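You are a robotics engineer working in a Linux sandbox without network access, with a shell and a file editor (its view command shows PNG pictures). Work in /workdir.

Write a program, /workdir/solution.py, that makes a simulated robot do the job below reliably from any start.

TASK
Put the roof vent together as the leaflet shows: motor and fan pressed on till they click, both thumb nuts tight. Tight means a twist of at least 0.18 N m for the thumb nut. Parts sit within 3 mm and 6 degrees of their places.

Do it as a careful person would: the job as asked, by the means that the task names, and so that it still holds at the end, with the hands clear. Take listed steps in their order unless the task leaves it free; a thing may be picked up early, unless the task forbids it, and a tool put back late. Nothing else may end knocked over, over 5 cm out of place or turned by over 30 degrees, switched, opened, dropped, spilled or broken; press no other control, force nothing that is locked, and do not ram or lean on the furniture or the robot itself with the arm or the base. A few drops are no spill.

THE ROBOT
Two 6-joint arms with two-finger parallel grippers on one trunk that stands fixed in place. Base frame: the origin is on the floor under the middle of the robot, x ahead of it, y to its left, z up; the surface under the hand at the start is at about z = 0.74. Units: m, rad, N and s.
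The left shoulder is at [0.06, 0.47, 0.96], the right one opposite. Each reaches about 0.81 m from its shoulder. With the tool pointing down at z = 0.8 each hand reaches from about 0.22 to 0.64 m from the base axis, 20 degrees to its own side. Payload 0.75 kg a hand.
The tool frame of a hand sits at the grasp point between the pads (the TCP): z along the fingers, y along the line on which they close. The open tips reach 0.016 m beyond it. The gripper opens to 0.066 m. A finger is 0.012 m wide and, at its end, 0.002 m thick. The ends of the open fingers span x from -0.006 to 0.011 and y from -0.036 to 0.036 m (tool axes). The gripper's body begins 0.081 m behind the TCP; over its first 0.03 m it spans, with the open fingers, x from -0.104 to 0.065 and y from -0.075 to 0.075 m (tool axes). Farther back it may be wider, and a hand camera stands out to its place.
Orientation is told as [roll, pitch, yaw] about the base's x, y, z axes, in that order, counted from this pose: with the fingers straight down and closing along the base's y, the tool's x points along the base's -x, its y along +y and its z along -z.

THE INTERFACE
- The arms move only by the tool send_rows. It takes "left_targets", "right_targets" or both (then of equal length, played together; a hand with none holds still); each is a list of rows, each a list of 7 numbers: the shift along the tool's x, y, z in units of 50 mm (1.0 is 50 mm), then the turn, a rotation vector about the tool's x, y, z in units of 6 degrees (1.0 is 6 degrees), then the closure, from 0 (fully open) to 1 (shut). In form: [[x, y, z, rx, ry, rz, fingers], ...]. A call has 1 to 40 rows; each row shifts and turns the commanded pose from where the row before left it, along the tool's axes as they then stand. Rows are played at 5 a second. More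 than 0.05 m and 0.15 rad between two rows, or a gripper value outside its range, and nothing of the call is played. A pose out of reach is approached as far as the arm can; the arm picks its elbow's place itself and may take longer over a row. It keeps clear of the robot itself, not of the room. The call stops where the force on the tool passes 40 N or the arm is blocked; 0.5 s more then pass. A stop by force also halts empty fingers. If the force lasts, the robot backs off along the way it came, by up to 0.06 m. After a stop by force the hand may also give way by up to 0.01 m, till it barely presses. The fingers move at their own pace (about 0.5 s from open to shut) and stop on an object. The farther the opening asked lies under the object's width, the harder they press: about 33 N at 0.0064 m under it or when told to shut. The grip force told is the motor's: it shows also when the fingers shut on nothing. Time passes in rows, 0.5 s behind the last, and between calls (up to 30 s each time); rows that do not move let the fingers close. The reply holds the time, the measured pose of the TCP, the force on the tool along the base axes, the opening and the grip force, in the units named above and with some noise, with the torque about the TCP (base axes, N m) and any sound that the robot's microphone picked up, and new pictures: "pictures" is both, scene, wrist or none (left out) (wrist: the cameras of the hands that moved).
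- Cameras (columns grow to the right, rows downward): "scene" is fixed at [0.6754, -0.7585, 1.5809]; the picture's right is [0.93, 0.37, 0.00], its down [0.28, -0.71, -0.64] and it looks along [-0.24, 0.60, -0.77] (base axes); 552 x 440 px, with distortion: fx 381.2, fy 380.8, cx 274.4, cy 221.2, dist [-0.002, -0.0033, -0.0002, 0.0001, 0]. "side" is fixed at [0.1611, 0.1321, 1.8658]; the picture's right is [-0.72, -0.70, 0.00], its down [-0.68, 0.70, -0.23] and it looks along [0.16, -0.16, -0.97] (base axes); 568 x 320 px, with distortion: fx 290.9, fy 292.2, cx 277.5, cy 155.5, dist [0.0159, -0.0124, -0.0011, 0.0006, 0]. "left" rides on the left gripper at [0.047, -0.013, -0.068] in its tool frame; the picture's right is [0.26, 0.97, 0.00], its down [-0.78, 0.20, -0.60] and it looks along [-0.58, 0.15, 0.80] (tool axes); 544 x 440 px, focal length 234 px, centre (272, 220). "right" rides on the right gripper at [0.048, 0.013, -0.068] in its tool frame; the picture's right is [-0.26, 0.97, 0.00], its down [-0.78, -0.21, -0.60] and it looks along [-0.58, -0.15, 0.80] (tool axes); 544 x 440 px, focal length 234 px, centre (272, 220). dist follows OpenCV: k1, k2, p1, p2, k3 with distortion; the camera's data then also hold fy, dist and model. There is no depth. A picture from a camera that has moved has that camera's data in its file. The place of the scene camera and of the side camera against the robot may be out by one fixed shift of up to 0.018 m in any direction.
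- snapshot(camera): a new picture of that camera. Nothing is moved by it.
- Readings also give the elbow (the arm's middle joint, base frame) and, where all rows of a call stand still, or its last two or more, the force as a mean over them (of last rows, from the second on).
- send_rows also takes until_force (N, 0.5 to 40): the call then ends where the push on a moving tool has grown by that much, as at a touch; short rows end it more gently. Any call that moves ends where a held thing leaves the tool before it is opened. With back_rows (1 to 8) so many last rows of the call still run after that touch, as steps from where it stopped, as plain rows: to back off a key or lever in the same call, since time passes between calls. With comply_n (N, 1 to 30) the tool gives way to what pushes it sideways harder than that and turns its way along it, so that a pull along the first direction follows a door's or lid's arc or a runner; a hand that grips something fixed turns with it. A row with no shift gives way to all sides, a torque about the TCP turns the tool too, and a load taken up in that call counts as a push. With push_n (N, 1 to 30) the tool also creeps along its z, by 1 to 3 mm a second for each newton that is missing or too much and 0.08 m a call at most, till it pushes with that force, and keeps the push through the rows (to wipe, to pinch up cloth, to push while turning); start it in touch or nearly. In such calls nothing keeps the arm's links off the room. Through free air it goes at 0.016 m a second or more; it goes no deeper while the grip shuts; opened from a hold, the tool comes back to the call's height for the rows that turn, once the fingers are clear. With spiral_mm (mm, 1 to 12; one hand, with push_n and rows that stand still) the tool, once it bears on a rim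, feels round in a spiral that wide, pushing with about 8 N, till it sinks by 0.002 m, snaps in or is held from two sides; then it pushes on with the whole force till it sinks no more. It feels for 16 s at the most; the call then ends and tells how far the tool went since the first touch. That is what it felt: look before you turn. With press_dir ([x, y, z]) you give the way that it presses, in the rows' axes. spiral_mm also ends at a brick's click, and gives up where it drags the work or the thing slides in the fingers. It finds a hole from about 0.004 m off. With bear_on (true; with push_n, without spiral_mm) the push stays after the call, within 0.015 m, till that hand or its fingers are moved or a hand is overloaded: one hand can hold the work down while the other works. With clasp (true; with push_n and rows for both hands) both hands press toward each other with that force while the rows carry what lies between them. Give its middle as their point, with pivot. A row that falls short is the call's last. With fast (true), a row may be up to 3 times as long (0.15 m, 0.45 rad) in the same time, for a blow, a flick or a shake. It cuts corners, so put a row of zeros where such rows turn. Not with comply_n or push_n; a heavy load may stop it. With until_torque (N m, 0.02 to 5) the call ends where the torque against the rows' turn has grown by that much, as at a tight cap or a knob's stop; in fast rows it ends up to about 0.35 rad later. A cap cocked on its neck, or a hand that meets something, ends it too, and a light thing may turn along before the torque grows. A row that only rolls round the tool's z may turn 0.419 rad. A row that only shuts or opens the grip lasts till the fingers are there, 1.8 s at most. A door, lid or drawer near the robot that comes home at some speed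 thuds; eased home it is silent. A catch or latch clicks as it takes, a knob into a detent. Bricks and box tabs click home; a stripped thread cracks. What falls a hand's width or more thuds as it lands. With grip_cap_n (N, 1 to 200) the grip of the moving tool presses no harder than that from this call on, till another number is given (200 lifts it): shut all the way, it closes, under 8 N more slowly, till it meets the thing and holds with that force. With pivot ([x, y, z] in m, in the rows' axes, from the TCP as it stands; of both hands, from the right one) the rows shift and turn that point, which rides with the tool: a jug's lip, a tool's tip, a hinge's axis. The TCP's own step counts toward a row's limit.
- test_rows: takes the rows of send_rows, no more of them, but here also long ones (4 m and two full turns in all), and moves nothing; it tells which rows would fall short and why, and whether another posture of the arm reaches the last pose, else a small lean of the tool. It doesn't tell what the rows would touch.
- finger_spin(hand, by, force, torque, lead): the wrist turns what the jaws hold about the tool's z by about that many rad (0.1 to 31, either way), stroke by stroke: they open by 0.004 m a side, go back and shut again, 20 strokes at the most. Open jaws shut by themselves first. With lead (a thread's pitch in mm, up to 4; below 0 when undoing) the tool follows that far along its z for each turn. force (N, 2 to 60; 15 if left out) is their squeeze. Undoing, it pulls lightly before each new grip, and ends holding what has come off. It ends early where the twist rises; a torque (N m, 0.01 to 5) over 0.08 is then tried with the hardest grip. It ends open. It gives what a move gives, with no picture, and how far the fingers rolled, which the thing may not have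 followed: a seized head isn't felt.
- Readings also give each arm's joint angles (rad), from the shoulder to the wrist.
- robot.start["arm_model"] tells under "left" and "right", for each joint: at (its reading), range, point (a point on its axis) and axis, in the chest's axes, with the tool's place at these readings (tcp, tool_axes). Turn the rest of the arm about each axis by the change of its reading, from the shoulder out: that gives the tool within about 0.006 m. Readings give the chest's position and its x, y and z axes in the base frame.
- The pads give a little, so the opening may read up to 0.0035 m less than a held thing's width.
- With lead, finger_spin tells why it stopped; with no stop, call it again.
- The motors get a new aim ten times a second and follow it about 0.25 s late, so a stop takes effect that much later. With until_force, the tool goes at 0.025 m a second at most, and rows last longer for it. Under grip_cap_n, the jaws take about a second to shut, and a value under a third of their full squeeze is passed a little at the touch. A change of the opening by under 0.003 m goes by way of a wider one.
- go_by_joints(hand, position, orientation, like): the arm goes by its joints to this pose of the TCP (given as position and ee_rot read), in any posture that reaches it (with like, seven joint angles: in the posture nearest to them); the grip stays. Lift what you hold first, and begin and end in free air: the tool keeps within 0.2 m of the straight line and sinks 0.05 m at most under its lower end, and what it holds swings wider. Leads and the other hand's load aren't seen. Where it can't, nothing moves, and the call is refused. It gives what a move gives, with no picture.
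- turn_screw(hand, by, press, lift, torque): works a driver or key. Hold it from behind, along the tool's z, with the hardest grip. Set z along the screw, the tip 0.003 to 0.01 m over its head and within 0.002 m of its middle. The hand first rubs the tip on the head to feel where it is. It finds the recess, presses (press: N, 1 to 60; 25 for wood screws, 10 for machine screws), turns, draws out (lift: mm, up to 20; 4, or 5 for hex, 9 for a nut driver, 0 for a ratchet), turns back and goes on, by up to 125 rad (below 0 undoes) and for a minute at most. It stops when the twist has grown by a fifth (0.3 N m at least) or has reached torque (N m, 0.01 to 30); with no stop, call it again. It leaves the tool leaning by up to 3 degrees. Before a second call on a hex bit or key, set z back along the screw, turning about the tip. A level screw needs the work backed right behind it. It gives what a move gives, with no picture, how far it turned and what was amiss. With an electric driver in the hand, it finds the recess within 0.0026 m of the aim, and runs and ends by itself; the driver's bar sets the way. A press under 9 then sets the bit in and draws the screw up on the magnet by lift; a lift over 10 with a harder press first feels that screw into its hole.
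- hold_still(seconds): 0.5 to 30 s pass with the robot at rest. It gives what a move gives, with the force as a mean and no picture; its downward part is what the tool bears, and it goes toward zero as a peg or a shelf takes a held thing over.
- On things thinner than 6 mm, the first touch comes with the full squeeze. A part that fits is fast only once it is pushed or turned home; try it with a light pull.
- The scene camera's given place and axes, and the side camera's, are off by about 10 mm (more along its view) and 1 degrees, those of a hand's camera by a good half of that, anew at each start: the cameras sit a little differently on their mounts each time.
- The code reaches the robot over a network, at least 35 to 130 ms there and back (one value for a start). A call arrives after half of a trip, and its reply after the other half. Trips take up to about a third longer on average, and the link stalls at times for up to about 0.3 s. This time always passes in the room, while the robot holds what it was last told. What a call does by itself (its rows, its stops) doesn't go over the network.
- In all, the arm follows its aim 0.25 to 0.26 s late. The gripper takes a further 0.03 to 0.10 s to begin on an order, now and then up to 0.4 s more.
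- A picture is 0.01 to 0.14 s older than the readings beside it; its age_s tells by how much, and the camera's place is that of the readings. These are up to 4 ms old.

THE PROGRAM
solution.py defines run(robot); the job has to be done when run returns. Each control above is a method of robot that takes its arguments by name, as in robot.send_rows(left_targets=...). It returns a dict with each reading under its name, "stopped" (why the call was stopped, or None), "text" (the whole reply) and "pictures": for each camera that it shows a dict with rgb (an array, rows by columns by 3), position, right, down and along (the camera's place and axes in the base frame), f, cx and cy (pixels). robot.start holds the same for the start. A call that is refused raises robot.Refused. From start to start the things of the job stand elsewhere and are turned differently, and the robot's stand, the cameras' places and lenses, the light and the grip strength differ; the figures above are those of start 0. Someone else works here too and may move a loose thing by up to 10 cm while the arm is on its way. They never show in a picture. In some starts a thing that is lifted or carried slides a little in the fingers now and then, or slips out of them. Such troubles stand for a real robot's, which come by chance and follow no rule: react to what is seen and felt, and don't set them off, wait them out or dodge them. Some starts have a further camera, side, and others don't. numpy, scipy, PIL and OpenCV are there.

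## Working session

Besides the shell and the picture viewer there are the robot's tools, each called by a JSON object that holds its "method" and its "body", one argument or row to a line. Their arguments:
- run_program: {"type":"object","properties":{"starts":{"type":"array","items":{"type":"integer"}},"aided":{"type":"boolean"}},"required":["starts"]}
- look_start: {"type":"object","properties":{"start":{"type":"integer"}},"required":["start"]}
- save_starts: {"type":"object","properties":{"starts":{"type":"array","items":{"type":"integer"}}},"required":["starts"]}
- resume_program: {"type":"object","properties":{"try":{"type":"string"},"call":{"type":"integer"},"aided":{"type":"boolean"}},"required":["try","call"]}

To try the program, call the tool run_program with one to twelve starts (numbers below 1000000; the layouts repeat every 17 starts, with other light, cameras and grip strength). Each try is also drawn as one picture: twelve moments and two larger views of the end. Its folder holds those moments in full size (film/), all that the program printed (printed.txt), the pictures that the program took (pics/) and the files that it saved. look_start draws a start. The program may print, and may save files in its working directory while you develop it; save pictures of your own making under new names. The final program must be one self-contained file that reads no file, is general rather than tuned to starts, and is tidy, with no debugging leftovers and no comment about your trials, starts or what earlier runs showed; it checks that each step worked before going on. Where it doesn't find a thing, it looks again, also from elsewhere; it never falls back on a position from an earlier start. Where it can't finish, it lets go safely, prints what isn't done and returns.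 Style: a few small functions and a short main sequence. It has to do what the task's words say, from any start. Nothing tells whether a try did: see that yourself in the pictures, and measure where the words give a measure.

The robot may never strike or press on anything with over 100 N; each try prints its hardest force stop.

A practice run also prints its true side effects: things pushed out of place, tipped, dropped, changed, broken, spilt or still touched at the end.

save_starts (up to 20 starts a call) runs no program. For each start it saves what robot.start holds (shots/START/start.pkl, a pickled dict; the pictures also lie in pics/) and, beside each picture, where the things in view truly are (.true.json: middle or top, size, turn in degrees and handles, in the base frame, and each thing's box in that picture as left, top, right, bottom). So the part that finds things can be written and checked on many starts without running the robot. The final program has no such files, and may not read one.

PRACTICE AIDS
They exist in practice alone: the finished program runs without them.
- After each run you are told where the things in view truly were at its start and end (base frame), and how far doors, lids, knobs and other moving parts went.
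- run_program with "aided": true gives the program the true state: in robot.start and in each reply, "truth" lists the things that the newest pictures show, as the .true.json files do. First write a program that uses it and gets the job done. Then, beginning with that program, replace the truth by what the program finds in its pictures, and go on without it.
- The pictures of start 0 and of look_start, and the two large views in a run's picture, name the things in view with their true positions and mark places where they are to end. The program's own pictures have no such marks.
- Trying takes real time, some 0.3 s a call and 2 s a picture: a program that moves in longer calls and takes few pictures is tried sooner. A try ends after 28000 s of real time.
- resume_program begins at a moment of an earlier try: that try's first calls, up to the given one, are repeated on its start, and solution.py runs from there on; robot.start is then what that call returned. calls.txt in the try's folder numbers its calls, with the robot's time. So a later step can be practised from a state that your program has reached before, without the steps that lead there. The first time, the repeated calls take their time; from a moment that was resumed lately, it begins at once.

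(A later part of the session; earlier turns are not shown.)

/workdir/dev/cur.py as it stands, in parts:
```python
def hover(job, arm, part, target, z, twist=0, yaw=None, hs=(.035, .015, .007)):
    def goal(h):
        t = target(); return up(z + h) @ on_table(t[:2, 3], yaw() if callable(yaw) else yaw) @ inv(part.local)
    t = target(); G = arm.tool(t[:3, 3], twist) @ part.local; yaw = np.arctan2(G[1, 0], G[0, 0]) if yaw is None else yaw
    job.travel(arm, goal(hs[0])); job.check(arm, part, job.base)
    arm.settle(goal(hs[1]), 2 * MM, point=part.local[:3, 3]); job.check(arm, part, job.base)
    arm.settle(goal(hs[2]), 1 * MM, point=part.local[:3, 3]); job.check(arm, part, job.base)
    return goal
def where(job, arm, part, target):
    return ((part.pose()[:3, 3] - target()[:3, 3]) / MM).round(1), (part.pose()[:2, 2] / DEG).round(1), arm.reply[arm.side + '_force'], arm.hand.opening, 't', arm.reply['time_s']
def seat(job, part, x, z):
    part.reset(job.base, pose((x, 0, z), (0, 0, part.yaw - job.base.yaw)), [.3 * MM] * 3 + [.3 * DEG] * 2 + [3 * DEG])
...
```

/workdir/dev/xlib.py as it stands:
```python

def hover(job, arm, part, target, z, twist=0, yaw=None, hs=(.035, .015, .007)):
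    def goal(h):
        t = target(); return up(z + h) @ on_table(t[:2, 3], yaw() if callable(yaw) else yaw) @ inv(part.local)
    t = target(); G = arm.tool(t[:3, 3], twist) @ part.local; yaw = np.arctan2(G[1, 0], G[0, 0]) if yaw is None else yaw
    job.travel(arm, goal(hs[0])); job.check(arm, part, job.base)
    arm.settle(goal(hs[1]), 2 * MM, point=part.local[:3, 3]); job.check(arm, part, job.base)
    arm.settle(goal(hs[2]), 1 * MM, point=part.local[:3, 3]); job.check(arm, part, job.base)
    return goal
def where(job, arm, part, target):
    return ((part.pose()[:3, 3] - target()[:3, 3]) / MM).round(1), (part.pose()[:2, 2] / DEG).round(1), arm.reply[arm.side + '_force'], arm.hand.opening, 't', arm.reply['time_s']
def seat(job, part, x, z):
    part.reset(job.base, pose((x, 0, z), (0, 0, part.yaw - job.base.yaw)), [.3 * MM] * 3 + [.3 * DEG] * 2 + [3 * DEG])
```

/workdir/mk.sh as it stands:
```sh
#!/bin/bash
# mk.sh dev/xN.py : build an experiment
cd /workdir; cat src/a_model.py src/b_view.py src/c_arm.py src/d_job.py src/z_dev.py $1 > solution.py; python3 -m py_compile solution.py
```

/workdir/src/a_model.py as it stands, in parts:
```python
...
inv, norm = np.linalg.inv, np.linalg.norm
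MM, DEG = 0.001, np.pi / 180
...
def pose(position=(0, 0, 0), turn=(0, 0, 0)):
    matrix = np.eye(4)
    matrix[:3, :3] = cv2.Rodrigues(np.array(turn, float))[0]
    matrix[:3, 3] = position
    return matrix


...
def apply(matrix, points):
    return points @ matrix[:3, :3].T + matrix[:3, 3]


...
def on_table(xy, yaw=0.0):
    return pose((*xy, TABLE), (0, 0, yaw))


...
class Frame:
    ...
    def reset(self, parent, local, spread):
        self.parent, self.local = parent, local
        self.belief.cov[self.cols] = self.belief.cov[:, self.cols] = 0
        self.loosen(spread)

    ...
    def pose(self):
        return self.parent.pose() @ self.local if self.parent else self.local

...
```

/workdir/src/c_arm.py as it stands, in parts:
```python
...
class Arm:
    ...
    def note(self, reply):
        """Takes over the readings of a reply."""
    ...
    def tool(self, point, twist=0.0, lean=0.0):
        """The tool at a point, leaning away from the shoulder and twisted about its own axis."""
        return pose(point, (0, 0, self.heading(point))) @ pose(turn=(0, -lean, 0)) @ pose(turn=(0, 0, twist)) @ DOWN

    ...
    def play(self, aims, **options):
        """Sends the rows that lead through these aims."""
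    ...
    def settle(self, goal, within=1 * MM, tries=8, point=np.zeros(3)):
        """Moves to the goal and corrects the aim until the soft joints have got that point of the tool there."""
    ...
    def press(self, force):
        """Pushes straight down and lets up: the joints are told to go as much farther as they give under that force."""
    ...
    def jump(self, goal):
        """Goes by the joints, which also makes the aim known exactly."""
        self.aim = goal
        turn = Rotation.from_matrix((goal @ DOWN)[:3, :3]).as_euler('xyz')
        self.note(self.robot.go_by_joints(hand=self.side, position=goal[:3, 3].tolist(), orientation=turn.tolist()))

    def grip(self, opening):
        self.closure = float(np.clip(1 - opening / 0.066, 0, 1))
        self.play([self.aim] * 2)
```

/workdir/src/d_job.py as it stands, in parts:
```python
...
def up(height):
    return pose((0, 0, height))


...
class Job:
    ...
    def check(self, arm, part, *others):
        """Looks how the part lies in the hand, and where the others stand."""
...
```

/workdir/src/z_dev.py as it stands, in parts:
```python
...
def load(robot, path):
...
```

```bash
cd /workdir && grep -v "settle" runs/017_start2/notes.txt | cut -c1-300
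```

```text
#7   sight fan 0.74 [ 0.6 -0.3]
#7   sight base 0.81 [ 0.  -0.6]
#7   held [ 0.3 -0.1 59.1] [ 0.5 -0.1] z 59.1
#9   pressed 10 [1.3, -1.0, 11.9] [0.03, 0.01, -0.04] [369.8   3.9 841.1] [-2.8 -1.7]
#10 after [4.4, -5.4, 6.0] [369.7   3.9 841.2]
#11   pressed 18 [-0.1, 3.0, 20.6] [0.06, -0.05, -0.07] [369.8   3.9 840.9] [-2.9 -1.5]
#12 after [1.4, -0.2, 5.4] [369.6   3.9 841.2]
#13   pressed 26 [1.5, -0.8, 27.7] [0.18, 0.01, -0.06] [369.8   3.9 840.8] [-2.8 -1.4]
#14 after [4.4, -4.0, 5.8] [369.6   3.9 841.1]
#15   pressed 32 [0.3, 0.5, 34.5] [0.17, -0.01, -0.06] [369.8   3.9 840.7] [-2.8 -1.4]
#16 after [1.9, -1.8, 5.7] [369.6   3.8 841.1]
#18   sight fan 0.8 [-0.4 -0.8]
#18   sight base 0.84 [0.6 0. ]
#18   held [-0.2 -0.3 58.8] [ 0.6 -0.6] z 58.8
#18 [([0.367, 0.004, 0.81], 156.0, 0, [0.797, 0.823])] [([0.369, 0.004, 0.787], -156.0, 0, [0.767, 0.808])]
#18 SAVED repress
#18 relay spacer [ 0.637 -0.072] [0.33 0.18] right 38
#23   sight spacer 0.74 [-1.4  2.8]
#26   sight spacer 0.74 [ 0. -0.]
#35   sight spacer 0.75 [-0.   0.3]
#36   width 0.0177
#37   sight spacer 0.7 [ 2.8 -2.1]
#37   held [22.3  0.1 28. ] [-34.8  -0.2] z 0.8
#41   sight spacer 0.72 [ 0. -0.]
#41   held [22.3 -0.  27.9] [-34.7  -0.1] z 50.7
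#53   sight spacer 0.75 [3.  1.4]
#56   sight spacer 0.72 [-0.2  0.5]
#59   sight spacer 0.72 [0. 0.]
#60   width 0.0177
#61   sight spacer 0.59 [ 0. -0.]
#61   held [ 2.3 -0.2 36. ] [ 0.3 -0.2] z 0.3
#64   sight spacer 0.56 [0. 0.]
#64   sight base 0.81 [-0.  0.]
#64   held [ 2.3 -0.2 36.1] [ 0.4 -0.2] z 139.4
#69   sight spacer 0.51 [-0.4 -0.2]
#69   sight base 0.81 [0. 0.]
#69   held [ 2.3 -0.3 36.1] [ 0.4 -0.3] z 123.6
#78   sight spacer 0.51 [-0.  0.]
#78   sight base 0.81 [0. 0.]
#78   held [ 2.3 -0.3 36.2] [ 0.4 -0.2] z 118.4
#78 SAVED spacer_left
#78 before [  1.2  -3.7 118.4] [-0.1  0.4] [3.3, -4.7, -0.5] 0.0177 t 437.4
#79 send_rows the left tool went since the first touch: [-0.0031, 0.0056, -0.0239] | stopped in row 5 (left hand): it sank and bears again, or is held from two sides; the commanded pose is now the measured one
#79 spiral [ 0.4 -1.7 85.6] [-1.4  1.9] [0.1, -1.3, 0.8] 0.0177 t 450.4
#80   sight spacer 0.5 [-0.3  2.4]
#80   sight base 0.77 [-0.  0.]
#80   held [ 2.5 -0.1 36.2] [ 0.4 -0. ] z 85.5
#80 [([0.308, 0.058, 0.845], 58.0, 5, [0.824, 0.866]), ([0.339, -0.252, 0.76], -79.0, 0, [0.74, 0.78])]
#83   sight spacer 0.7 [ 0. -0.]
#83   sight base 0.82 [0. 0.]
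#83   held [-81.9  -0.2  50.1] [-0.1 -0.2] z 50.0
#83 [([0.308, 0.058, 0.81], 61.0, 0, [0.79, 0.83]), ([0.339, -0.252, 0.76], -79.0, 0, [0.74, 0.78])]
#83 SAVED spacer_done_left
#88   sight spacer 0.74 [-3.7  1.2]
#91   sight spacer 0.72 [-0.4 -0.2]
#93   sight spacer 0.74 [-0.1  0.3]
#94   width 0.0177
#95   sight spacer 0.67 [-0.6  0.5]
#95   held [ 2.6  0.  34.8] [-0.4  0.5] z 0.3
#98   sight spacer 0.63 [-0.4 -0.1]
#98   sight base 0.81 [ 1.3 -1.8]
#98   held [ 2.7 -0.  34.7] [-0.4  0.4] z 135.5
#107   sight spacer 0.64 [-0. -0.]
#107   sight base 0.81 [0. 0.]
#107   held [ 2.7 -0.  34.7] [-0.4  0.5] z 120.2
#116   sight spacer 0.6 [-1.1 -0.4]
#116   sight base 0.82 [ 0.5 -1.4]
#116   held [ 3.1  0.2 35.1] [0.3 0.1] z 113.5
#116 SAVED spacer_right
#116 before [  1.1  -0.7 113.5] [-0.2 -0.7] [2.2, 2.5, 0.3] 0.0177 t 487.4
#117 send_rows the right tool went since the first touch: [-0.002, -0.0005, -0.0584]
#117 spiral [ 0.  -0.5 52.8] [-0.6 -1.2] [-3.4, -1.5, 11.0] 0.0177 t 498.8
#118   sight spacer 0.53 [ 0. -0.]
#118   sight base 0.76 [0.5 0.3]
#118   held [ 3.4  0.1 35.2] [-0.6 -0.1] z 52.6
#118 [([0.308, 0.058, 0.81], 60.0, 0, [0.79, 0.83]), ([0.43, -0.052, 0.81], -70.0, 2, [0.79, 0.831])]
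#121   sight spacer 0.71 [-0.9 -0. ]
#121   sight base 0.75 [-0.4  0.1]
#121   held [81.9 -0.5 50.5] [-0.  -0.6] z 50.5
#121 [([0.308, 0.058, 0.81], 60.0, 0, [0.79, 0.83]), ([0.43, -0.052, 0.81], -70.0, 0, [0.79, 0.83])]
#121 SAVED spacer_done_right
```

```bash
cd /workdir && python3 - <<'E'
import pickle
for run,lo,hi in (('015',76,87),('016',32,40),('017',0,19)):
    L=pickle.load(open(f'runs/{run}_start2/log.pkl','rb'))
    for k,(n,kw,r) in enumerate(L):
        if lo<=k<=hi:
            t=[(x['name'][-6:],x['centre'],x['foot_top_z'],x['tilt']) for x in r.get('truth') or [] if 'fan' in x['name']]
            print(run,k,r['left_position'],r['left_force'],[l for l in r['text'].split('\n') if 'heard' in l],t)
print(L[18][2].keys()); print([x for x in L[18][2]['truth'] if 'fan' in x['name']])
E
```

```text
015 76 [0.3699, 0.0044, 0.8121] [-4.4, 6.8, -0.1] [] [(' motor', [0.368, 0.004, 0.802], [0.782, 0.823], 0), ('fan', [0.345, 0.409, 0.753], [0.74, 0.766], 0)]
015 77 [0.3715, 0.0016, 0.7976] [-1.1, 3.1, 0.4] [] [(' motor', [0.37, 0.001, 0.789], [0.767, 0.812], 7), ('fan', [0.345, 0.409, 0.753], [0.74, 0.766], 0)]
015 78 [0.3715, 0.0017, 0.7976] [-0.6, 2.8, -0.1] [] [(' motor', [0.37, 0.001, 0.789], [0.767, 0.812], 7), ('fan', [0.345, 0.409, 0.753], [0.74, 0.766], 0)]
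015 79 [0.3719, 0.0016, 0.7974] [-4.9, 7.6, 11.4] [] [(' motor', [0.37, 0.001, 0.789], [0.767, 0.811], 7), ('fan', [0.345, 0.409, 0.753], [0.74, 0.766], 0)]
015 80 [0.3722, 0.0016, 0.7972] [-4.8, 9.9, 15.1] [] [(' motor', [0.371, 0.001, 0.789], [0.767, 0.811], 6), ('fan', [0.345, 0.409, 0.753], [0.74, 0.766], 0)]
015 81 [0.3729, 0.0009, 0.7955] [-7.5, 11.4, 18.4] [] [(' motor', [0.37, 0.001, 0.789], [0.767, 0.811], 5), ('fan', [0.345, 0.409, 0.753], [0.74, 0.766], 0)]
015 82 [0.3734, 0.0005, 0.7928] [-8.8, 14.0, 25.3] ['heard: snap'] [(' motor', [0.37, 0.002, 0.788], [0.767, 0.809], 1), ('fan', [0.345, 0.409, 0.753], [0.74, 0.766], 0)]
015 83 [0.3735, 0.0004, 0.7928] [-9.4, 15.5, 29.9] [] [(' motor', [0.37, 0.002, 0.788], [0.767, 0.809], 1), ('fan', [0.345, 0.409, 0.753], [0.74, 0.766], 0)]
015 84 [0.3735, 0.0004, 0.7928] [-9.1, 15.7, 31.4] [] [(' motor', [0.37, 0.002, 0.788], [0.767, 0.809], 1), ('fan', [0.345, 0.409, 0.753], [0.74, 0.766], 0)]
015 85 [0.3739, -0.0006, 0.7702] [-0.3, 0.1, 6.9] [] [(' motor', [0.37, 0.003, 0.788], [0.767, 0.808], 0), ('fan', [0.345, 0.409, 0.753], [0.74, 0.766], 0)]
015 86 [0.3678, 0.0038, 0.8047] [-0.7, 0.7, -2.5] [] [(' motor', [0.37, 0.003, 0.788], [0.767, 0.808], 0), ('fan', [0.345, 0.409, 0.753], [0.74, 0.766], 0)]
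015 87 [0.3677, 0.0039, 0.8051] [-0.4, 0.8, -2.7] [] [(' motor', [0.37, 0.003, 0.788], [0.767, 0.808], 0), ('fan', [0.345, 0.409, 0.753], [0.74, 0.766], 0)]
016 32 [0.3719, 0.0056, 0.8435] [5.2, -7.4, -1.1] [] [(' motor', [0.369, 0.004, 0.788], [0.767, 0.808], 0), ('fan', [0.369, 0.005, 0.824], [0.81, 0.837], 1)]
016 33 [0.3707, 0.0046, 0.8298] [-1.2, 2.4, -0.1] ['heard: snap'] [(' motor', [0.369, 0.004, 0.788], [0.767, 0.808], 0), ('fan', [0.368, 0.004, 0.811], [0.796, 0.825], 1)]
016 34 [0.3707, 0.0046, 0.8298] [-1.5, 2.0, -0.3] [] [(' motor', [0.369, 0.004, 0.788], [0.767, 0.808], 0), ('fan', [0.368, 0.004, 0.811], [0.797, 0.824], 1)]
016 35 [0.3708, 0.0044, 0.8297] [-4.5, 6.7, 9.8] [] [(' motor', [0.369, 0.004, 0.788], [0.767, 0.808], 0), ('fan', [0.368, 0.004, 0.811], [0.797, 0.824], 0)]
016 36 [0.372, 0.0033, 0.8297] [-4.2, 7.2, 16.4] ['heard: pop'] [(' motor', [0.37, 0.003, 0.788], [0.767, 0.809], 2), ('fan', [0.369, 0.003, 0.811], [0.795, 0.826], 2)]
016 37 [0.3721, 0.003, 0.8298] [-4.4, 6.9, 15.4] [] [(' motor', [0.37, 0.003, 0.788], [0.767, 0.809], 2), ('fan', [0.369, 0.003, 0.811], [0.795, 0.827], 2)]
016 38 [0.3752, 0.0003, 0.8269] [1.0, -0.1, 8.6] [] [(' motor', [0.371, 0.003, 0.789], [0.766, 0.811], 5), ('fan', [0.371, 0.003, 0.811], [0.793, 0.829], 5)]
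016 39 [0.3723, 0.0047, 0.9161] [-0.1, 0.3, -2.0] [] [(' motor', [0.369, 0.003, 0.789], [0.768, 0.809], 0), ('fan', [0.368, 0.004, 0.812], [0.799, 0.825], 0)]
016 40 [0.3721, 0.0053, 0.9171] [-0.4, 0.0, -2.7] [] [(' motor', [0.369, 0.003, 0.789], [0.768, 0.809], 0), ('fan', [0.368, 0.004, 0.812], [0.799, 0.825], 0)]
017 0 [0.3721, 0.005, 0.9172] [0.3, 1.2, -2.4] [] [(' motor', [0.369, 0.003, 0.789], [0.768, 0.809], 0), ('fan', [0.368, 0.004, 0.812], [0.799, 0.825], 0)]
017 1 [0.372, 0.0047, 0.9177] [-0.8, -0.7, -2.0] [] [(' motor', [0.369, 0.003, 0.789], [0.768, 0.809], 0), ('fan', [0.368, 0.004, 0.812], [0.799, 0.825], 0)]
017 2 [0.3729, 0.004, 0.8773] [-4.7, 6.6, -0.3] [] [(' motor', [0.369, 0.003, 0.789], [0.768, 0.809], 0), ('fan', [0.368, 0.004, 0.812], [0.799, 0.825], 0)]
017 3 [0.3743, 0.0023, 0.8722] [1.6, -1.3, 1.5] [] [(' motor', [0.369, 0.003, 0.789], [0.768, 0.809], 0), ('fan', [0.368, 0.004, 0.812], [0.799, 0.825], 0)]
017 4 [0.3711, 0.0059, 0.8583] [2.9, -2.8, 0.6] [] [(' motor', [0.369, 0.003, 0.789], [0.768, 0.809], 0), ('fan', [0.368, 0.004, 0.812], [0.799, 0.825], 0)]
017 5 [0.3714, 0.0043, 0.8565] [0.0, 0.0, 1.7] [] [(' motor', [0.369, 0.003, 0.789], [0.768, 0.809], 0), ('fan', [0.368, 0.004, 0.812], [0.799, 0.825], 0)]
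017 6 [0.37, 0.0046, 0.8524] [0.0, 0.5, 2.0] [] [(' motor', [0.369, 0.003, 0.789], [0.768, 0.809], 0), ('fan', [0.368, 0.004, 0.812], [0.799, 0.825], 0)]
017 7 [0.3694, 0.0052, 0.8499] [-1.9, 3.6, 0.6] [] [(' motor', [0.369, 0.003, 0.789], [0.768, 0.809], 0), ('fan', [0.368, 0.004, 0.812], [0.799, 0.825], 0)]
017 8 [0.3702, 0.0038, 0.8431] [-0.3, 0.1, 0.9] [] [(' motor', [0.369, 0.003, 0.789], [0.768, 0.809], 0), ('fan', [0.368, 0.004, 0.812], [0.799, 0.825], 0)]
017 9 [0.3698, 0.0039, 0.8411] [1.3, -1.0, 11.9] [] [(' motor', [0.369, 0.003, 0.787], [0.767, 0.808], 0), ('fan', [0.368, 0.004, 0.81], [0.797, 0.823], 0)]
017 10 [0.3697, 0.0039, 0.8412] [4.4, -5.4, 6.0] [] [(' motor', [0.369, 0.003, 0.787], [0.767, 0.808], 0), ('fan', [0.368, 0.004, 0.81], [0.797, 0.823], 0)]
017 11 [0.3698, 0.0039, 0.8409] [-0.1, 3.0, 20.6] [] [(' motor', [0.369, 0.003, 0.787], [0.767, 0.808], 0), ('fan', [0.368, 0.004, 0.81], [0.797, 0.823], 0)]
017 12 [0.3696, 0.0039, 0.8412] [1.4, -0.2, 5.4] [] [(' motor', [0.369, 0.003, 0.787], [0.767, 0.808], 0), ('fan', [0.368, 0.004, 0.81], [0.797, 0.823], 0)]
017 13 [0.3698, 0.0039, 0.8408] [1.5, -0.8, 27.7] [] [(' motor', [0.369, 0.003, 0.787], [0.767, 0.808], 0), ('fan', [0.368, 0.004, 0.81], [0.797, 0.823], 0)]
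017 14 [0.3696, 0.0039, 0.8411] [4.4, -4.0, 5.8] [] [(' motor', [0.369, 0.003, 0.787], [0.767, 0.808], 0), ('fan', [0.368, 0.004, 0.81], [0.797, 0.823], 0)]
017 15 [0.3698, 0.0039, 0.8407] [0.3, 0.5, 34.5] [] [(' motor', [0.369, 0.003, 0.787], [0.767, 0.808], 0), ('fan', [0.368, 0.004, 0.81], [0.797, 0.823], 0)]
017 16 [0.3696, 0.0038, 0.8411] [1.9, -1.8, 5.7] [] [(' motor', [0.369, 0.003, 0.787], [0.767, 0.808], 0), ('fan', [0.368, 0.004, 0.81], [0.797, 0.823], 0)]
017 17 [0.3659, 0.0085, 0.8813] [-0.2, 0.8, -0.8] [] [(' motor', [0.369, 0.004, 0.787], [0.767, 0.808], 0), ('fan', [0.367, 0.004, 0.81], [0.797, 0.823], 0)]
017 18 [0.3657, 0.0086, 0.8817] [-0.9, 0.5, -1.8] [] [(' motor', [0.369, 0.004, 0.787], [0.767, 0.808], 0), ('fan', [0.367, 0.004, 0.81], [0.797, 0.823], 0)]
017 19 [0.364, 0.0115, 0.8837] [0.0, 0.5, -0.5] [] [(' motor', [0.369, 0.004, 0.787], [0.767, 0.808], 0), ('fan', [0.367, 0.004, 0.81], [0.797, 0.823], 0)]
dict_keys(['stopped', 'text', 'time_s', 'left_position', 'left_ee_rot', 'left_force', 'left_mean force', 'left_ft_torque', 'left_grip_width', 'left_finger_force', 'left_joint angles', 'left_elbow', 'right_position', 'right_ee_rot', 'right_force', 'right_mean force', 'right_ft_torque', 'right_grip_width', 'right_finger_force', 'right_joint angles', 'right_elbow', "left joints allow a turn about the tool's z of", 'chest position', 'chest axes', 'truth', 'pictures'])
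[{'name': 'fan motor', 'centre': [0.369, 0.004, 0.787], 'size': [0.036, 0.036, 0.041], 'yaw': -156.0, 'tilt': 0, 'foot_top_z': [0.767, 0.808]}, {'name': 'fan', 'centre': [0.367, 0.004, 0.81], 'size': [0.104, 0.106, 0.026], 'yaw': 156.0, 'tilt': 0, 'foot_top_z': [0.797, 0.823]}]
```

```bash
cd /workdir && cat > dev/x8.py <<'E'
def T(robot): return [(x['name'][-6:], x['centre'], x['foot_top_z'], x['tilt']) for x in robot.truth if x['name'] in ('fan', 'fan motor', 'vent base')]
def main(robot):
    job = load(robot, '/workdir/runs/017_start2/state_repress.pkl'); base = job.base
    screen, motor, fan = job.parts[2:5]
    arm = job.arms[0]; arm.jump(arm.reading); arm.grip(.042)
    top = lambda h: arm.tool(apply(base.pose(), np.array([0, 0, .058 + .031 + h]))) @ pose((-.002, 0, 0))
    arm.settle(top(.02), 2 * MM); job.check(arm, fan, base); arm.settle(top(0), 1 * MM); arm.grip(0)
    a0 = arm.aim
    for h in range(3, 31, 3):
        arm.play([up(h * MM) @ a0] * 2); note(h, arm.reply['left_force'], arm.reply['left_position'], T(robot))
    for h in range(27, -16, -3):
        arm.play([up(h * MM) @ a0] * 2); note(h, arm.reply['left_force'], arm.reply['left_position'], T(robot))
    arm.play([a0] * 3)
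    arm.press(15); note(T(robot))
E
cat dev/xlib.py dev/x8.py > dev/cur.py; ./mk.sh dev/cur.py
```

```text
(no output)
```

{"method": "resume_program", "body": {
  "try": "017_start2",
  "call": 285,
  "aided": true
}}

```text
start 2: the program ran to its end; ended at 414 s after 43 calls; force stops 0; side effects: rv fan is still touched; picture: runs/018_start2/film.png
truly, at the start (base frame, m): vent base middle [0.474, 0.087, 0.794], turned 84.0 degrees; fly screen middle [0.496, 0.324, 0.749], turned -87.0 degrees; vent dome middle [0.544, -0.27, 0.765], turned 6.0 degrees; spacer middle [0.635, -0.077, 0.76], turned 35.0 degrees; spacer middle [0.339, -0.252, 0.76], turned -79.0 degrees; fan motor middle [0.273, 0.093, 0.76], turned -155.0 degrees; fan middle [0.345, 0.409, 0.753], turned -160.0 degrees; thumb nut middle [0.508, -0.069, 0.747], turned 5.0 degrees; thumb nut middle [0.343, -0.09, 0.747], turned 164.0 degrees
truly, at the end (base frame, m): vent base middle [0.369, 0.005, 0.794], turned 138.0 degrees; fly screen middle [0.368, 0.005, 0.758], turned -124.0 degrees; vent dome middle [0.544, -0.27, 0.765], turned 6.0 degrees; spacer middle [0.635, -0.077, 0.76], turned 35.0 degrees; spacer middle [0.339, -0.252, 0.76], turned -79.0 degrees; fan motor middle [0.368, 0.006, 0.788], turned -152.0 degrees; fan middle [0.367, 0.007, 0.811], turned 160.0 degrees; thumb nut middle [0.508, -0.069, 0.747], turned 5.0 degrees; thumb nut middle [0.313, -0.138, 0.747], turned 165.0 degrees; leaflet middle [0.77, 0.192, 0.873], turned -89.0 degrees
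```

```bash
cd /workdir && grep -v "settle" runs/018_start2/notes.txt | cut -c1-250
```

```text
#6   sight fan 0.76 [-0.5 -0.2]
#6   sight base 0.82 [-0.  0.]
#6   held [-0.1 -0.3 58.6] [-0.2 -0.9] z 58.5
#16 3 [1.1, -0.3, -0.6] [0.3701, 0.0076, 0.8295] [('t base', [0.369, 0.004, 0.794], [0.74, 0.849], 0), (' motor', [0.369, 0.005, 0.789], [0.768, 0.811], 3), ('fan', [0.368, 0.007, 0.812], [0.795, 0.829], 3)]
#17 6 [0.4, -2.0, -3.6] [0.3698, 0.0077, 0.8297] [('t base', [0.369, 0.004, 0.794], [0.74, 0.849], 0), (' motor', [0.369, 0.005, 0.79], [0.768, 0.811], 3), ('fan', [0.367, 0.007, 0.812], [0.795, 0.829], 3)]
#18 9 [1.6, -0.7, -2.8] [0.3687, 0.0086, 0.8301] [('t base', [0.369, 0.004, 0.794], [0.74, 0.849], 0), (' motor', [0.369, 0.006, 0.79], [0.768, 0.812], 4), ('fan', [0.366, 0.008, 0.813], [0.794, 0.831], 4)]
#19 12 [2.0, -1.8, -3.9] [0.3685, 0.0095, 0.8306] [('t base', [0.369, 0.004, 0.794], [0.74, 0.849], 0), (' motor', [0.368, 0.006, 0.791], [0.769, 0.813], 4), ('fan', [0.366, 0.008, 0.813], [0.795, 0.832], 4)]
#20 15 [0.4, -0.5, -2.3] [0.3679, 0.0099, 0.8332] [('t base', [0.369, 0.005, 0.794], [0.74, 0.849], 0), (' motor', [0.368, 0.007, 0.793], [0.771, 0.815], 4), ('fan', [0.366, 0.009, 0.816], [0.798, 0.834], 4)]
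#21 18 [0.6, -0.9, -3.0] [0.3677, 0.0103, 0.8361] [('t base', [0.369, 0.005, 0.794], [0.74, 0.849], 0), (' motor', [0.368, 0.008, 0.796], [0.774, 0.818], 4), ('fan', [0.366, 0.009, 0.819], [0.801, 0.836], 4)]
#22 21 [0.2, -1.0, -2.4] [0.3675, 0.0109, 0.8386] [('t base', [0.369, 0.005, 0.794], [0.74, 0.849], 0), (' motor', [0.367, 0.008, 0.799], [0.777, 0.82], 4), ('fan', [0.365, 0.01, 0.821], [0.803, 0.839], 4)]
#23 24 [0.2, 0.5, -3.7] [0.3673, 0.0113, 0.8413] [('t base', [0.369, 0.005, 0.794], [0.74, 0.849], 0), (' motor', [0.367, 0.009, 0.801], [0.78, 0.823], 4), ('fan', [0.365, 0.011, 0.824], [0.806, 0.841], 4)]
#24 27 [0.8, 0.1, -3.7] [0.3677, 0.0107, 0.8443] [('t base', [0.369, 0.005, 0.794], [0.74, 0.849], 0), (' motor', [0.368, 0.008, 0.804], [0.783, 0.826], 4), ('fan', [0.365, 0.01, 0.827], [0.809, 0.845], 4)]
#25 30 [0.4, 0.5, -3.6] [0.3676, 0.0105, 0.8473] [('t base', [0.369, 0.005, 0.794], [0.74, 0.849], 0), (' motor', [0.368, 0.008, 0.807], [0.785, 0.829], 4), ('fan', [0.365, 0.01, 0.83], [0.812, 0.847], 4)]
#26 27 [-0.3, 0.2, -2.4] [0.3683, 0.0098, 0.8477] [('t base', [0.369, 0.005, 0.794], [0.74, 0.849], 0), (' motor', [0.368, 0.007, 0.808], [0.786, 0.829], 4), ('fan', [0.366, 0.009, 0.83], [0.812, 0.848], 4)]
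#27 24 [2.0, -2.4, -2.3] [0.3691, 0.0086, 0.8479] [('t base', [0.369, 0.005, 0.794], [0.74, 0.849], 0), (' motor', [0.369, 0.005, 0.808], [0.786, 0.83], 4), ('fan', [0.367, 0.007, 0.83], [0.812, 0.849], 4)]
#28 21 [4.2, -6.0, -1.1] [0.3704, 0.0073, 0.8479] [('t base', [0.369, 0.005, 0.794], [0.74, 0.849], 0), (' motor', [0.37, 0.004, 0.808], [0.786, 0.83], 5), ('fan', [0.368, 0.006, 0.83], [0.811, 0.849], 5)]
#29 18 [3.7, -4.7, -0.7] [0.3706, 0.0064, 0.8479] [('t base', [0.369, 0.005, 0.794], [0.74, 0.849], 0), (' motor', [0.371, 0.003, 0.808], [0.786, 0.83], 5), ('fan', [0.369, 0.005, 0.83], [0.811, 0.85], 5)]
#30 15 [2.3, -3.2, -0.1] [0.3712, 0.0062, 0.8461] [('t base', [0.369, 0.005, 0.794], [0.74, 0.849], 0), (' motor', [0.371, 0.002, 0.806], [0.784, 0.828], 5), ('fan', [0.369, 0.005, 0.829], [0.809, 0.848], 5)]
#31 12 [2.2, -2.4, 0.4] [0.3716, 0.0055, 0.8454] [('t base', [0.369, 0.005, 0.794], [0.74, 0.849], 0), (' motor', [0.372, 0.002, 0.805], [0.783, 0.828], 6), ('fan', [0.369, 0.004, 0.828], [0.808, 0.848], 6)]
#32 9 [1.7, -2.6, 0.1] [0.372, 0.005, 0.8449] [('t base', [0.369, 0.005, 0.794], [0.74, 0.849], 0), (' motor', [0.372, 0.001, 0.805], [0.783, 0.827], 6), ('fan', [0.37, 0.004, 0.827], [0.807, 0.848], 6)]
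#33 6 [1.1, -3.1, -0.8] [0.3718, 0.005, 0.8431] [('t base', [0.369, 0.005, 0.794], [0.74, 0.849], 0), (' motor', [0.372, 0.001, 0.803], [0.781, 0.826], 6), ('fan', [0.37, 0.003, 0.826], [0.805, 0.846], 6)]
#34 3 [1.0, -1.8, 0.9] [0.3717, 0.005, 0.8407] [('t base', [0.369, 0.005, 0.794], [0.74, 0.849], 0), (' motor', [0.372, 0.001, 0.801], [0.778, 0.823], 6), ('fan', [0.37, 0.004, 0.823], [0.802, 0.844], 6)]
#35 0 [1.2, -1.0, -0.1] [0.3718, 0.0052, 0.8387] [('t base', [0.369, 0.005, 0.794], [0.74, 0.849], 0), (' motor', [0.372, 0.001, 0.799], [0.776, 0.821], 6), ('fan', [0.37, 0.004, 0.821], [0.801, 0.842], 6)]
#36 -3 [1.1, -1.5, 4.3] [0.3717, 0.0054, 0.8371] [('t base', [0.369, 0.005, 0.794], [0.74, 0.849], 0), (' motor', [0.372, 0.001, 0.797], [0.775, 0.819], 6), ('fan', [0.37, 0.004, 0.82], [0.799, 0.84], 6)]
#37 -6 [0.2, -0.7, 6.2] [0.3719, 0.005, 0.8369] [('t base', [0.369, 0.005, 0.794], [0.74, 0.849], 0), (' motor', [0.372, 0.001, 0.797], [0.775, 0.819], 6), ('fan', [0.37, 0.003, 0.819], [0.799, 0.84], 6)]
#38 -9 [0.2, -1.7, 5.9] [0.3726, 0.004, 0.8365] [('t base', [0.369, 0.005, 0.794], [0.74, 0.849], 0), (' motor', [0.373, 0.0, 0.797], [0.775, 0.818], 4), ('fan', [0.37, 0.002, 0.819], [0.801, 0.838], 4)]
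#39 -12 [2.0, -3.8, 9.0] [0.3735, 0.0026, 0.8359] [('t base', [0.369, 0.005, 0.794], [0.74, 0.849], 0), (' motor', [0.373, 0.0, 0.796], [0.775, 0.817], 2), ('fan', [0.371, 0.001, 0.819], [0.803, 0.834], 2)]
#40 -15 [3.7, -5.3, 11.1] [0.3745, 0.0012, 0.8353] [('t base', [0.369, 0.005, 0.794], [0.74, 0.849], 0), (' motor', [0.373, -0.001, 0.795], [0.775, 0.816], 0), ('fan', [0.372, 0.0, 0.818], [0.805, 0.831], 0)]
#42   pressed 15 [-1.3, -0.1, 8.9] [-0.03, -0.11, 0.01] [369.4   7.8 827.7] [-2.8 -1.7]
#43 [('t base', [0.369, 0.005, 0.794], [0.74, 0.849], 0), (' motor', [0.368, 0.006, 0.788], [0.767, 0.809], 2), ('fan', [0.367, 0.007, 0.811], [0.796, 0.826], 2)]
```

```bash
cd /workdir && cat > dev/x9.py <<'E'
def T(robot): return [(x['name'][-6:], x['centre'], x['foot_top_z'], x['tilt']) for x in robot.truth if x['name'] in ('fan', 'fan motor', 'vent base')]
def main(robot):
    job = load(robot, '/workdir/runs/017_start2/state_repress.pkl'); base = job.base
    arm = job.arms[0]; arm.closure = 1; arm.aim = arm.reading
    for f in (15, 22, 28, 34):
        arm.press(f); note(T(robot))
    a0 = arm.aim
    for h in range(5, 31, 5):
        arm.play([up(h * MM) @ a0] * 2); note(h, arm.reply['left_force'], arm.reply['left_position'], T(robot))
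E
cat dev/xlib.py dev/x9.py > dev/cur.py; ./mk.sh dev/cur.py
```

```text
(no output)
```

{"method": "resume_program", "body": {
  "try": "018_start2",
  "call": 328,
  "aided": true
}}

```text
start 2: the program ran to its end; ended at 437 s after 14 calls; force stops 0; side effects: rv fan is still touched; picture: runs/019_start2/film.png
truly, at the start (base frame, m): vent base middle [0.474, 0.087, 0.794], turned 84.0 degrees; fly screen middle [0.496, 0.324, 0.749], turned -87.0 degrees; vent dome middle [0.544, -0.27, 0.765], turned 6.0 degrees; spacer middle [0.635, -0.077, 0.76], turned 35.0 degrees; spacer middle [0.339, -0.252, 0.76], turned -79.0 degrees; fan motor middle [0.273, 0.093, 0.76], turned -155.0 degrees; fan middle [0.345, 0.409, 0.753], turned -160.0 degrees; thumb nut middle [0.508, -0.069, 0.747], turned 5.0 degrees; thumb nut middle [0.343, -0.09, 0.747], turned 164.0 degrees
truly, at the end (base frame, m): vent base middle [0.367, 0.01, 0.794], turned 138.0 degrees; fly screen middle [0.366, 0.009, 0.758], turned -124.0 degrees; vent dome middle [0.544, -0.27, 0.765], turned 6.0 degrees; spacer middle [0.635, -0.077, 0.76], turned 35.0 degrees; spacer middle [0.339, -0.252, 0.76], turned -79.0 degrees; fan motor middle [0.366, 0.011, 0.807], turned -153.0 degrees; fan middle [0.365, 0.011, 0.83], turned 160.0 degrees; thumb nut middle [0.508, -0.069, 0.747], turned 5.0 degrees; thumb nut middle [0.313, -0.138, 0.747], turned 165.0 degrees; leaflet middle [0.77, 0.192, 0.873], turned -89.0 degrees
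```

```bash
cd /workdir && grep -v "settle" runs/019_start2/notes.txt | cut -c1-250
```

```text
#1   pressed 15 [-0.6, 0.0, 9.1] [-0.06, -0.12, 0.0] [368.9   8.2 827.6] [-2.8 -1.4]
#2 [('t base', [0.369, 0.005, 0.794], [0.74, 0.849], 0), (' motor', [0.368, 0.006, 0.788], [0.767, 0.809], 1), ('fan', [0.366, 0.007, 0.811], [0.796, 0.825], 1)]
#3   pressed 22 [-1.1, -0.2, 16.3] [-0.03, -0.22, -0.01] [369.1   7.7 827.2] [-2.9 -1.4]
#4 [('t base', [0.369, 0.005, 0.794], [0.74, 0.849], 0), (' motor', [0.368, 0.006, 0.788], [0.767, 0.808], 0), ('fan', [0.367, 0.007, 0.81], [0.797, 0.823], 0)]
#5   pressed 28 [-1.2, 0.4, 21.0] [0.0, -0.15, 0.02] [369.    7.8 827.1] [-2.8 -1.6]
#6 [('t base', [0.368, 0.007, 0.794], [0.74, 0.849], 0), (' motor', [0.368, 0.007, 0.789], [0.768, 0.81], 0), ('fan', [0.366, 0.008, 0.812], [0.799, 0.825], 0)]
#7   pressed 34 [-0.3, 0.2, 30.2] [-0.1, -0.08, -0.01] [369.3   8.3 826.9] [-2.8 -1.4]
#8 [('t base', [0.368, 0.007, 0.794], [0.74, 0.849], 0), (' motor', [0.368, 0.007, 0.788], [0.767, 0.808], 0), ('fan', [0.366, 0.008, 0.81], [0.797, 0.823], 0)]
#9 5 [1.2, -2.4, -3.8] [0.3686, 0.0091, 0.8275] [('t base', [0.368, 0.007, 0.795], [0.74, 0.849], 0), (' motor', [0.368, 0.007, 0.788], [0.767, 0.808], 0), ('fan', [0.366, 0.008, 0.81], [0.797, 0.824], 0)]
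#10 10 [0.7, -1.3, -3.5] [0.3681, 0.0098, 0.8301] [('t base', [0.367, 0.008, 0.794], [0.74, 0.849], 0), (' motor', [0.367, 0.009, 0.79], [0.77, 0.811], 0), ('fan', [0.366, 0.009, 0.813], [0.8, 0.826], 0)]
#11 15 [0.0, -1.9, -4.4] [0.3677, 0.0108, 0.832] [('t base', [0.367, 0.009, 0.794], [0.74, 0.849], 0), (' motor', [0.367, 0.01, 0.792], [0.771, 0.813], 1), ('fan', [0.365, 0.01, 0.815], [0.801, 0.829], 1)]
#12 20 [-0.6, -0.4, -3.4] [0.3673, 0.0118, 0.8367] [('t base', [0.367, 0.01, 0.794], [0.74, 0.849], 0), (' motor', [0.366, 0.011, 0.797], [0.776, 0.818], 1), ('fan', [0.365, 0.011, 0.82], [0.805, 0.834], 1)]
#13 25 [-1.1, 0.5, -2.2] [0.3672, 0.012, 0.842] [('t base', [0.367, 0.01, 0.794], [0.74, 0.849], 0), (' motor', [0.366, 0.011, 0.802], [0.781, 0.823], 1), ('fan', [0.365, 0.011, 0.825], [0.81, 0.839], 1)]
#14 30 [0.4, 2.0, -3.7] [0.3673, 0.0118, 0.8472] [('t base', [0.367, 0.01, 0.794], [0.74, 0.849], 0), (' motor', [0.366, 0.011, 0.807], [0.787, 0.828], 1), ('fan', [0.365, 0.011, 0.83], [0.816, 0.844], 1)]
```

```bash
cd /workdir && cat > dev/x9.py <<'E'
def T(robot): return [(x['name'][-6:], x['centre'], x['foot_top_z'], x['tilt']) for x in robot.truth if x['name'] in ('fan', 'fan motor', 'vent base')]
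def main(robot):
    job = load(robot, '/workdir/runs/017_start2/state_repress.pkl'); base = job.base
    arm = job.arms[0]; arm.closure = 1; arm.aim = arm.reading
    screen, motor, fan = job.parts[2:5]
    a0 = arm.aim
    arm.play([up(h * MM) @ a0 for h in range(5, 81, 5)] + [up(.08) @ a0] * 10); arm.jump(arm.reading); note(T(robot))
    fan.reset(arm.hand, inv(arm.hand.pose()) @ on_table(base.xy, fan.yaw), [2 * MM] * 3 + [2 * DEG] * 3); fan.local[:3, 3] = [.002, 0, .031]
    motor.known = False
    goal = hover(job, arm, fan, base.pose, .066)
    note('before', *where(job, arm, fan, base.pose))
    arm.play([arm.aim] * 5, push_n=6, spiral_mm=4); note('spiral', *where(job, arm, fan, base.pose), T(robot))
    for f in (10, 15, 22, 28, 34):
        arm.press(f); note(T(robot))
E
cat dev/xlib.py dev/x9.py > dev/cur.py; ./mk.sh dev/cur.py
```

```text
(no output)
```

{"method": "resume_program", "body": {
  "try": "019_start2",
  "call": 342,
  "aided": true
}}

```text
start 2: the program ran to its end; ended at 486 s after 28 calls; force stops 0; side effects: rv fan is still touched; picture: runs/020_start2/film.png
truly, at the start (base frame, m): vent base middle [0.474, 0.087, 0.794], turned 84.0 degrees; fly screen middle [0.496, 0.324, 0.749], turned -87.0 degrees; vent dome middle [0.544, -0.27, 0.765], turned 6.0 degrees; spacer middle [0.635, -0.077, 0.76], turned 35.0 degrees; spacer middle [0.339, -0.252, 0.76], turned -79.0 degrees; fan motor middle [0.273, 0.093, 0.76], turned -155.0 degrees; fan middle [0.345, 0.409, 0.753], turned -160.0 degrees; thumb nut middle [0.508, -0.069, 0.747], turned 5.0 degrees; thumb nut middle [0.343, -0.09, 0.747], turned 164.0 degrees
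truly, at the end (base frame, m): vent base middle [0.366, 0.01, 0.794], turned 138.0 degrees; fly screen middle [0.366, 0.009, 0.758], turned -124.0 degrees; vent dome middle [0.544, -0.27, 0.765], turned 6.0 degrees; spacer middle [0.635, -0.077, 0.76], turned 35.0 degrees; spacer middle [0.339, -0.252, 0.76], turned -79.0 degrees; fan motor middle [0.367, 0.009, 0.788], turned -158.0 degrees; fan middle [0.366, 0.01, 0.81], turned 155.0 degrees; thumb nut middle [0.508, -0.069, 0.747], turned 5.0 degrees; thumb nut middle [0.313, -0.138, 0.747], turned 165.0 degrees; leaflet middle [0.77, 0.192, 0.873], turned -89.0 degrees
```

```bash
cd /workdir && grep -v "settle" runs/020_start2/notes.txt | cut -c1-300
```

```text
#2 [('t base', [0.367, 0.01, 0.794], [0.74, 0.849], 0), (' motor', [0.366, 0.012, 0.882], [0.861, 0.903], 2), ('fan', [0.365, 0.012, 0.905], [0.889, 0.92], 2)]
#4   sight fan 0.54 [ 2.1 -0.1]
#4   sight base 0.79 [-5.8  2.7]
#4   held [ 1.4 -0.1 28. ] [ 1.4 -0.4] z 106.1
#8   sight fan 0.76 [0. 0.]
#8   sight base 0.79 [-4.6  1.4]
#8   held [ 1.5 -0.1 27.9] [ 1.3 -0.5] z 81.5
#17   sight fan 0.76 [-0. -0.]
#17   sight base 0.77 [-2.2  0.7]
#17   held [ 1.4 -0.1 27.8] [ 1.3 -0.8] z 72.4
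#17 before [ 1.4 -2.  72.5] [-0.2 -0.1] [5.5, -8.1, -2.7] 0.0204 t 455.8
#18 send_rows the left tool went since the first touch: [-0.0015, 0.0028, -0.0071] | stopped in row 5 (left hand): it sank and bears again, or is held from two sides; the commanded pose is now the measured one
#18 spiral [ 1.7 -1.6 59.2] [-0.8  1.1] [-1.4, 1.1, 2.9] 0.0207 t 463.9 [('t base', [0.366, 0.01, 0.794], [0.74, 0.849], 0), (' motor', [0.368, 0.009, 0.788], [0.767, 0.81], 3), ('fan', [0.367, 0.009, 0.811], [0.794, 0.828], 3)]
#19   pressed 10 [-2.5, 2.2, 9.3] [-0.15, -0.08, -0.04] [368.7  10.1 827.7] [-3.4 -1.7]
#20 [('t base', [0.366, 0.01, 0.794], [0.74, 0.849], 0), (' motor', [0.367, 0.01, 0.788], [0.767, 0.809], 2), ('fan', [0.366, 0.01, 0.811], [0.796, 0.826], 2)]
#21   pressed 15 [-1.6, 1.6, 14.2] [0.0, -0.21, 0.04] [368.5  10.3 827.4] [-3.5 -1.7]
#22 [('t base', [0.366, 0.01, 0.794], [0.74, 0.849], 0), (' motor', [0.367, 0.009, 0.788], [0.767, 0.809], 1), ('fan', [0.366, 0.01, 0.81], [0.797, 0.824], 1)]
#23   pressed 22 [-1.6, 2.1, 20.9] [0.08, -0.25, 0.0] [368.3  10.5 827.2] [-3.5 -1.6]
#24 [('t base', [0.366, 0.01, 0.794], [0.74, 0.849], 0), (' motor', [0.367, 0.009, 0.788], [0.767, 0.808], 0), ('fan', [0.366, 0.01, 0.81], [0.797, 0.824], 0)]
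#25   pressed 28 [-3.4, 4.0, 24.9] [-0.01, -0.27, -0.05] [368.3  10.5 827. ] [-3.5 -1.4]
#26 [('t base', [0.366, 0.01, 0.794], [0.74, 0.849], 0), (' motor', [0.367, 0.009, 0.788], [0.767, 0.808], 0), ('fan', [0.365, 0.01, 0.81], [0.797, 0.823], 0)]
#27   pressed 34 [-2.2, 1.7, 31.6] [0.07, -0.26, -0.02] [368.3  10.5 826.9] [-3.5 -1.4]
#28 [('t base', [0.366, 0.01, 0.794], [0.74, 0.849], 0), (' motor', [0.367, 0.009, 0.788], [0.767, 0.808], 0), ('fan', [0.366, 0.01, 0.81], [0.797, 0.824], 0)]
```

```bash
cd /workdir && cat > dev/x9.py <<'E'
def T(robot): return [(x['name'][-6:], x['centre'], x['foot_top_z'], x['tilt']) for x in robot.truth if x['name'] in ('fan motor', 'vent base')]
def main(robot):
    job = load(robot, '/workdir/runs/015_start2/state_motor.pkl'); base = job.base
    arm = job.arms[0]; arm.aim = arm.reading
    screen, motor, fan = job.parts[2:5]
    arm.grip(.05); note(T(robot)); a0 = arm.aim
    arm.play([up(h * MM) @ a0 for h in range(10, 51, 10)]); arm.grip(0); note(T(robot))
    seat(job, motor, 0, .028)
    top = lambda h: arm.tool(apply(base.pose(), np.array([0, 0, .028 + .041 + .017 + h]))) @ pose((-.003, 0, 0))
    arm.settle(top(.01), 2 * MM); job.check(arm, motor, base); arm.settle(top(.002), 1 * MM); note(T(robot))
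    for f in (4, 7, 10, 13, 16, 19, 22, 25, 28, 31, 34):
        arm.press(f); note(T(robot))
E
cat dev/xlib.py dev/x9.py > dev/cur.py; ./mk.sh dev/cur.py
```

```text
(no output)
```

{"method": "resume_program", "body": {
  "try": "015_start2",
  "call": 217,
  "aided": true
}}

```text
start 2: the program ran to its end; ended at 342 s after 33 calls; force stops 0; side effects: none; picture: runs/021_start2/film.png
truly, at the start (base frame, m): vent base middle [0.474, 0.087, 0.794], turned 84.0 degrees; fly screen middle [0.496, 0.324, 0.749], turned -87.0 degrees; vent dome middle [0.544, -0.27, 0.765], turned 6.0 degrees; spacer middle [0.635, -0.077, 0.76], turned 35.0 degrees; spacer middle [0.339, -0.252, 0.76], turned -79.0 degrees; fan motor middle [0.273, 0.093, 0.76], turned -155.0 degrees; fan middle [0.345, 0.409, 0.753], turned -160.0 degrees; thumb nut middle [0.508, -0.069, 0.747], turned 5.0 degrees; thumb nut middle [0.343, -0.09, 0.747], turned 164.0 degrees
truly, at the end (base frame, m): vent base middle [0.369, 0.004, 0.794], turned 138.0 degrees; fly screen middle [0.369, 0.005, 0.758], turned -119.0 degrees; vent dome middle [0.544, -0.27, 0.765], turned 6.0 degrees; spacer middle [0.635, -0.077, 0.76], turned 35.0 degrees; spacer middle [0.339, -0.252, 0.76], turned -79.0 degrees; fan motor middle [0.352, -0.03, 0.77], turned 150.0 degrees; fan middle [0.345, 0.409, 0.753], turned -160.0 degrees; thumb nut middle [0.508, -0.069, 0.747], turned 5.0 degrees; thumb nut middle [0.313, -0.138, 0.747], turned 165.0 degrees; leaflet middle [0.77, 0.192, 0.873], turned -89.0 degrees
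```

```bash
cd /workdir && grep -v "settle" runs/021_start2/notes.txt | cut -c1-300
```

```text
#1 [('t base', [0.369, 0.004, 0.794], [0.74, 0.849], 0), (' motor', [0.352, -0.03, 0.77], [0.745, 0.795], 90)]
#3 [('t base', [0.369, 0.004, 0.794], [0.74, 0.849], 0), (' motor', [0.352, -0.03, 0.77], [0.745, 0.795], 90)]
#8   sight motor 0.64 [0.  2.1]
#8   sight base 0.86 [-0.  0.]
#8   held [-0.6  0.7 27.9] [-1.2  0.5] z 27.9
#11 [('t base', [0.369, 0.004, 0.794], [0.74, 0.849], 0), (' motor', [0.352, -0.03, 0.77], [0.745, 0.795], 90)]
#12   pressed 4 [-0.2, 2.3, 0.5] [-0.04, -0.01, -0.01] [370.2   6.6 829.3] [-2.8 -1.6]
#13 [('t base', [0.369, 0.004, 0.794], [0.74, 0.849], 0), (' motor', [0.352, -0.03, 0.77], [0.745, 0.795], 90)]
#14   pressed 7 [-4.5, 4.7, 0.2] [-0.01, -0.07, 0.05] [369.3   8.3 826.1] [-3.2 -0.9]
#15 [('t base', [0.369, 0.004, 0.794], [0.74, 0.849], 0), (' motor', [0.352, -0.03, 0.77], [0.745, 0.795], 90)]
#16   pressed 10 [1.5, -0.3, 1.9] [0.02, 0.06, 0.03] [370.    7.8 824.8] [-3. -1.]
#17 [('t base', [0.369, 0.004, 0.794], [0.74, 0.849], 0), (' motor', [0.352, -0.03, 0.77], [0.745, 0.795], 90)]
#18   pressed 13 [-0.2, -1.0, 2.0] [0.03, 0.05, 0.01] [368.6   9.2 819.5] [-3.4 -0.7]
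#19 [('t base', [0.369, 0.004, 0.794], [0.74, 0.849], 0), (' motor', [0.352, -0.03, 0.77], [0.745, 0.795], 90)]
#20   pressed 16 [0.3, -1.6, 1.2] [-0.01, 0.07, -0.02] [367.7  11.2 813.6] [-3.8 -0.1]
#21 [('t base', [0.369, 0.004, 0.794], [0.74, 0.849], 0), (' motor', [0.352, -0.03, 0.77], [0.745, 0.795], 90)]
#22   pressed 19 [1.0, -1.4, 1.8] [0.05, -0.02, 0.04] [366.3  12.2 808.6] [-4.2  0.3]
#23 [('t base', [0.369, 0.004, 0.794], [0.74, 0.849], 0), (' motor', [0.352, -0.03, 0.77], [0.745, 0.795], 90)]
#24   pressed 22 [0.3, -1.5, 1.6] [0.06, 0.02, -0.03] [365.5  14.3 803.3] [-4.3  0.8]
#25 [('t base', [0.369, 0.004, 0.794], [0.74, 0.849], 0), (' motor', [0.352, -0.03, 0.77], [0.745, 0.795], 90)]
#26   pressed 25 [0.8, -0.9, 1.5] [-0.01, -0.01, 0.0] [364.7  15.8 799.6] [-4.7  1.4]
#27 [('t base', [0.369, 0.004, 0.794], [0.74, 0.849], 0), (' motor', [0.352, -0.03, 0.77], [0.745, 0.795], 90)]
#28   pressed 28 [-0.6, -0.7, 0.8] [0.05, 0.01, 0.01] [363.5  17.7 793.4] [-5.   1.8]
#29 [('t base', [0.369, 0.004, 0.794], [0.74, 0.849], 0), (' motor', [0.352, -0.03, 0.77], [0.745, 0.795], 90)]
#30   pressed 31 [0.7, -0.6, 1.9] [0.03, 0.01, 0.02] [361.4  19.9 789.6] [-5.4  2.2]
#31 [('t base', [0.369, 0.004, 0.794], [0.74, 0.849], 0), (' motor', [0.352, -0.03, 0.77], [0.745, 0.795], 90)]
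#32   pressed 34 [-1.5, -0.2, 9.7] [0.0, -0.03, -0.01] [363.   17.6 793.4] [-5.2  1.8]
#33 [('t base', [0.369, 0.004, 0.794], [0.74, 0.849], 0), (' motor', [0.352, -0.03, 0.77], [0.745, 0.795], 90)]
```

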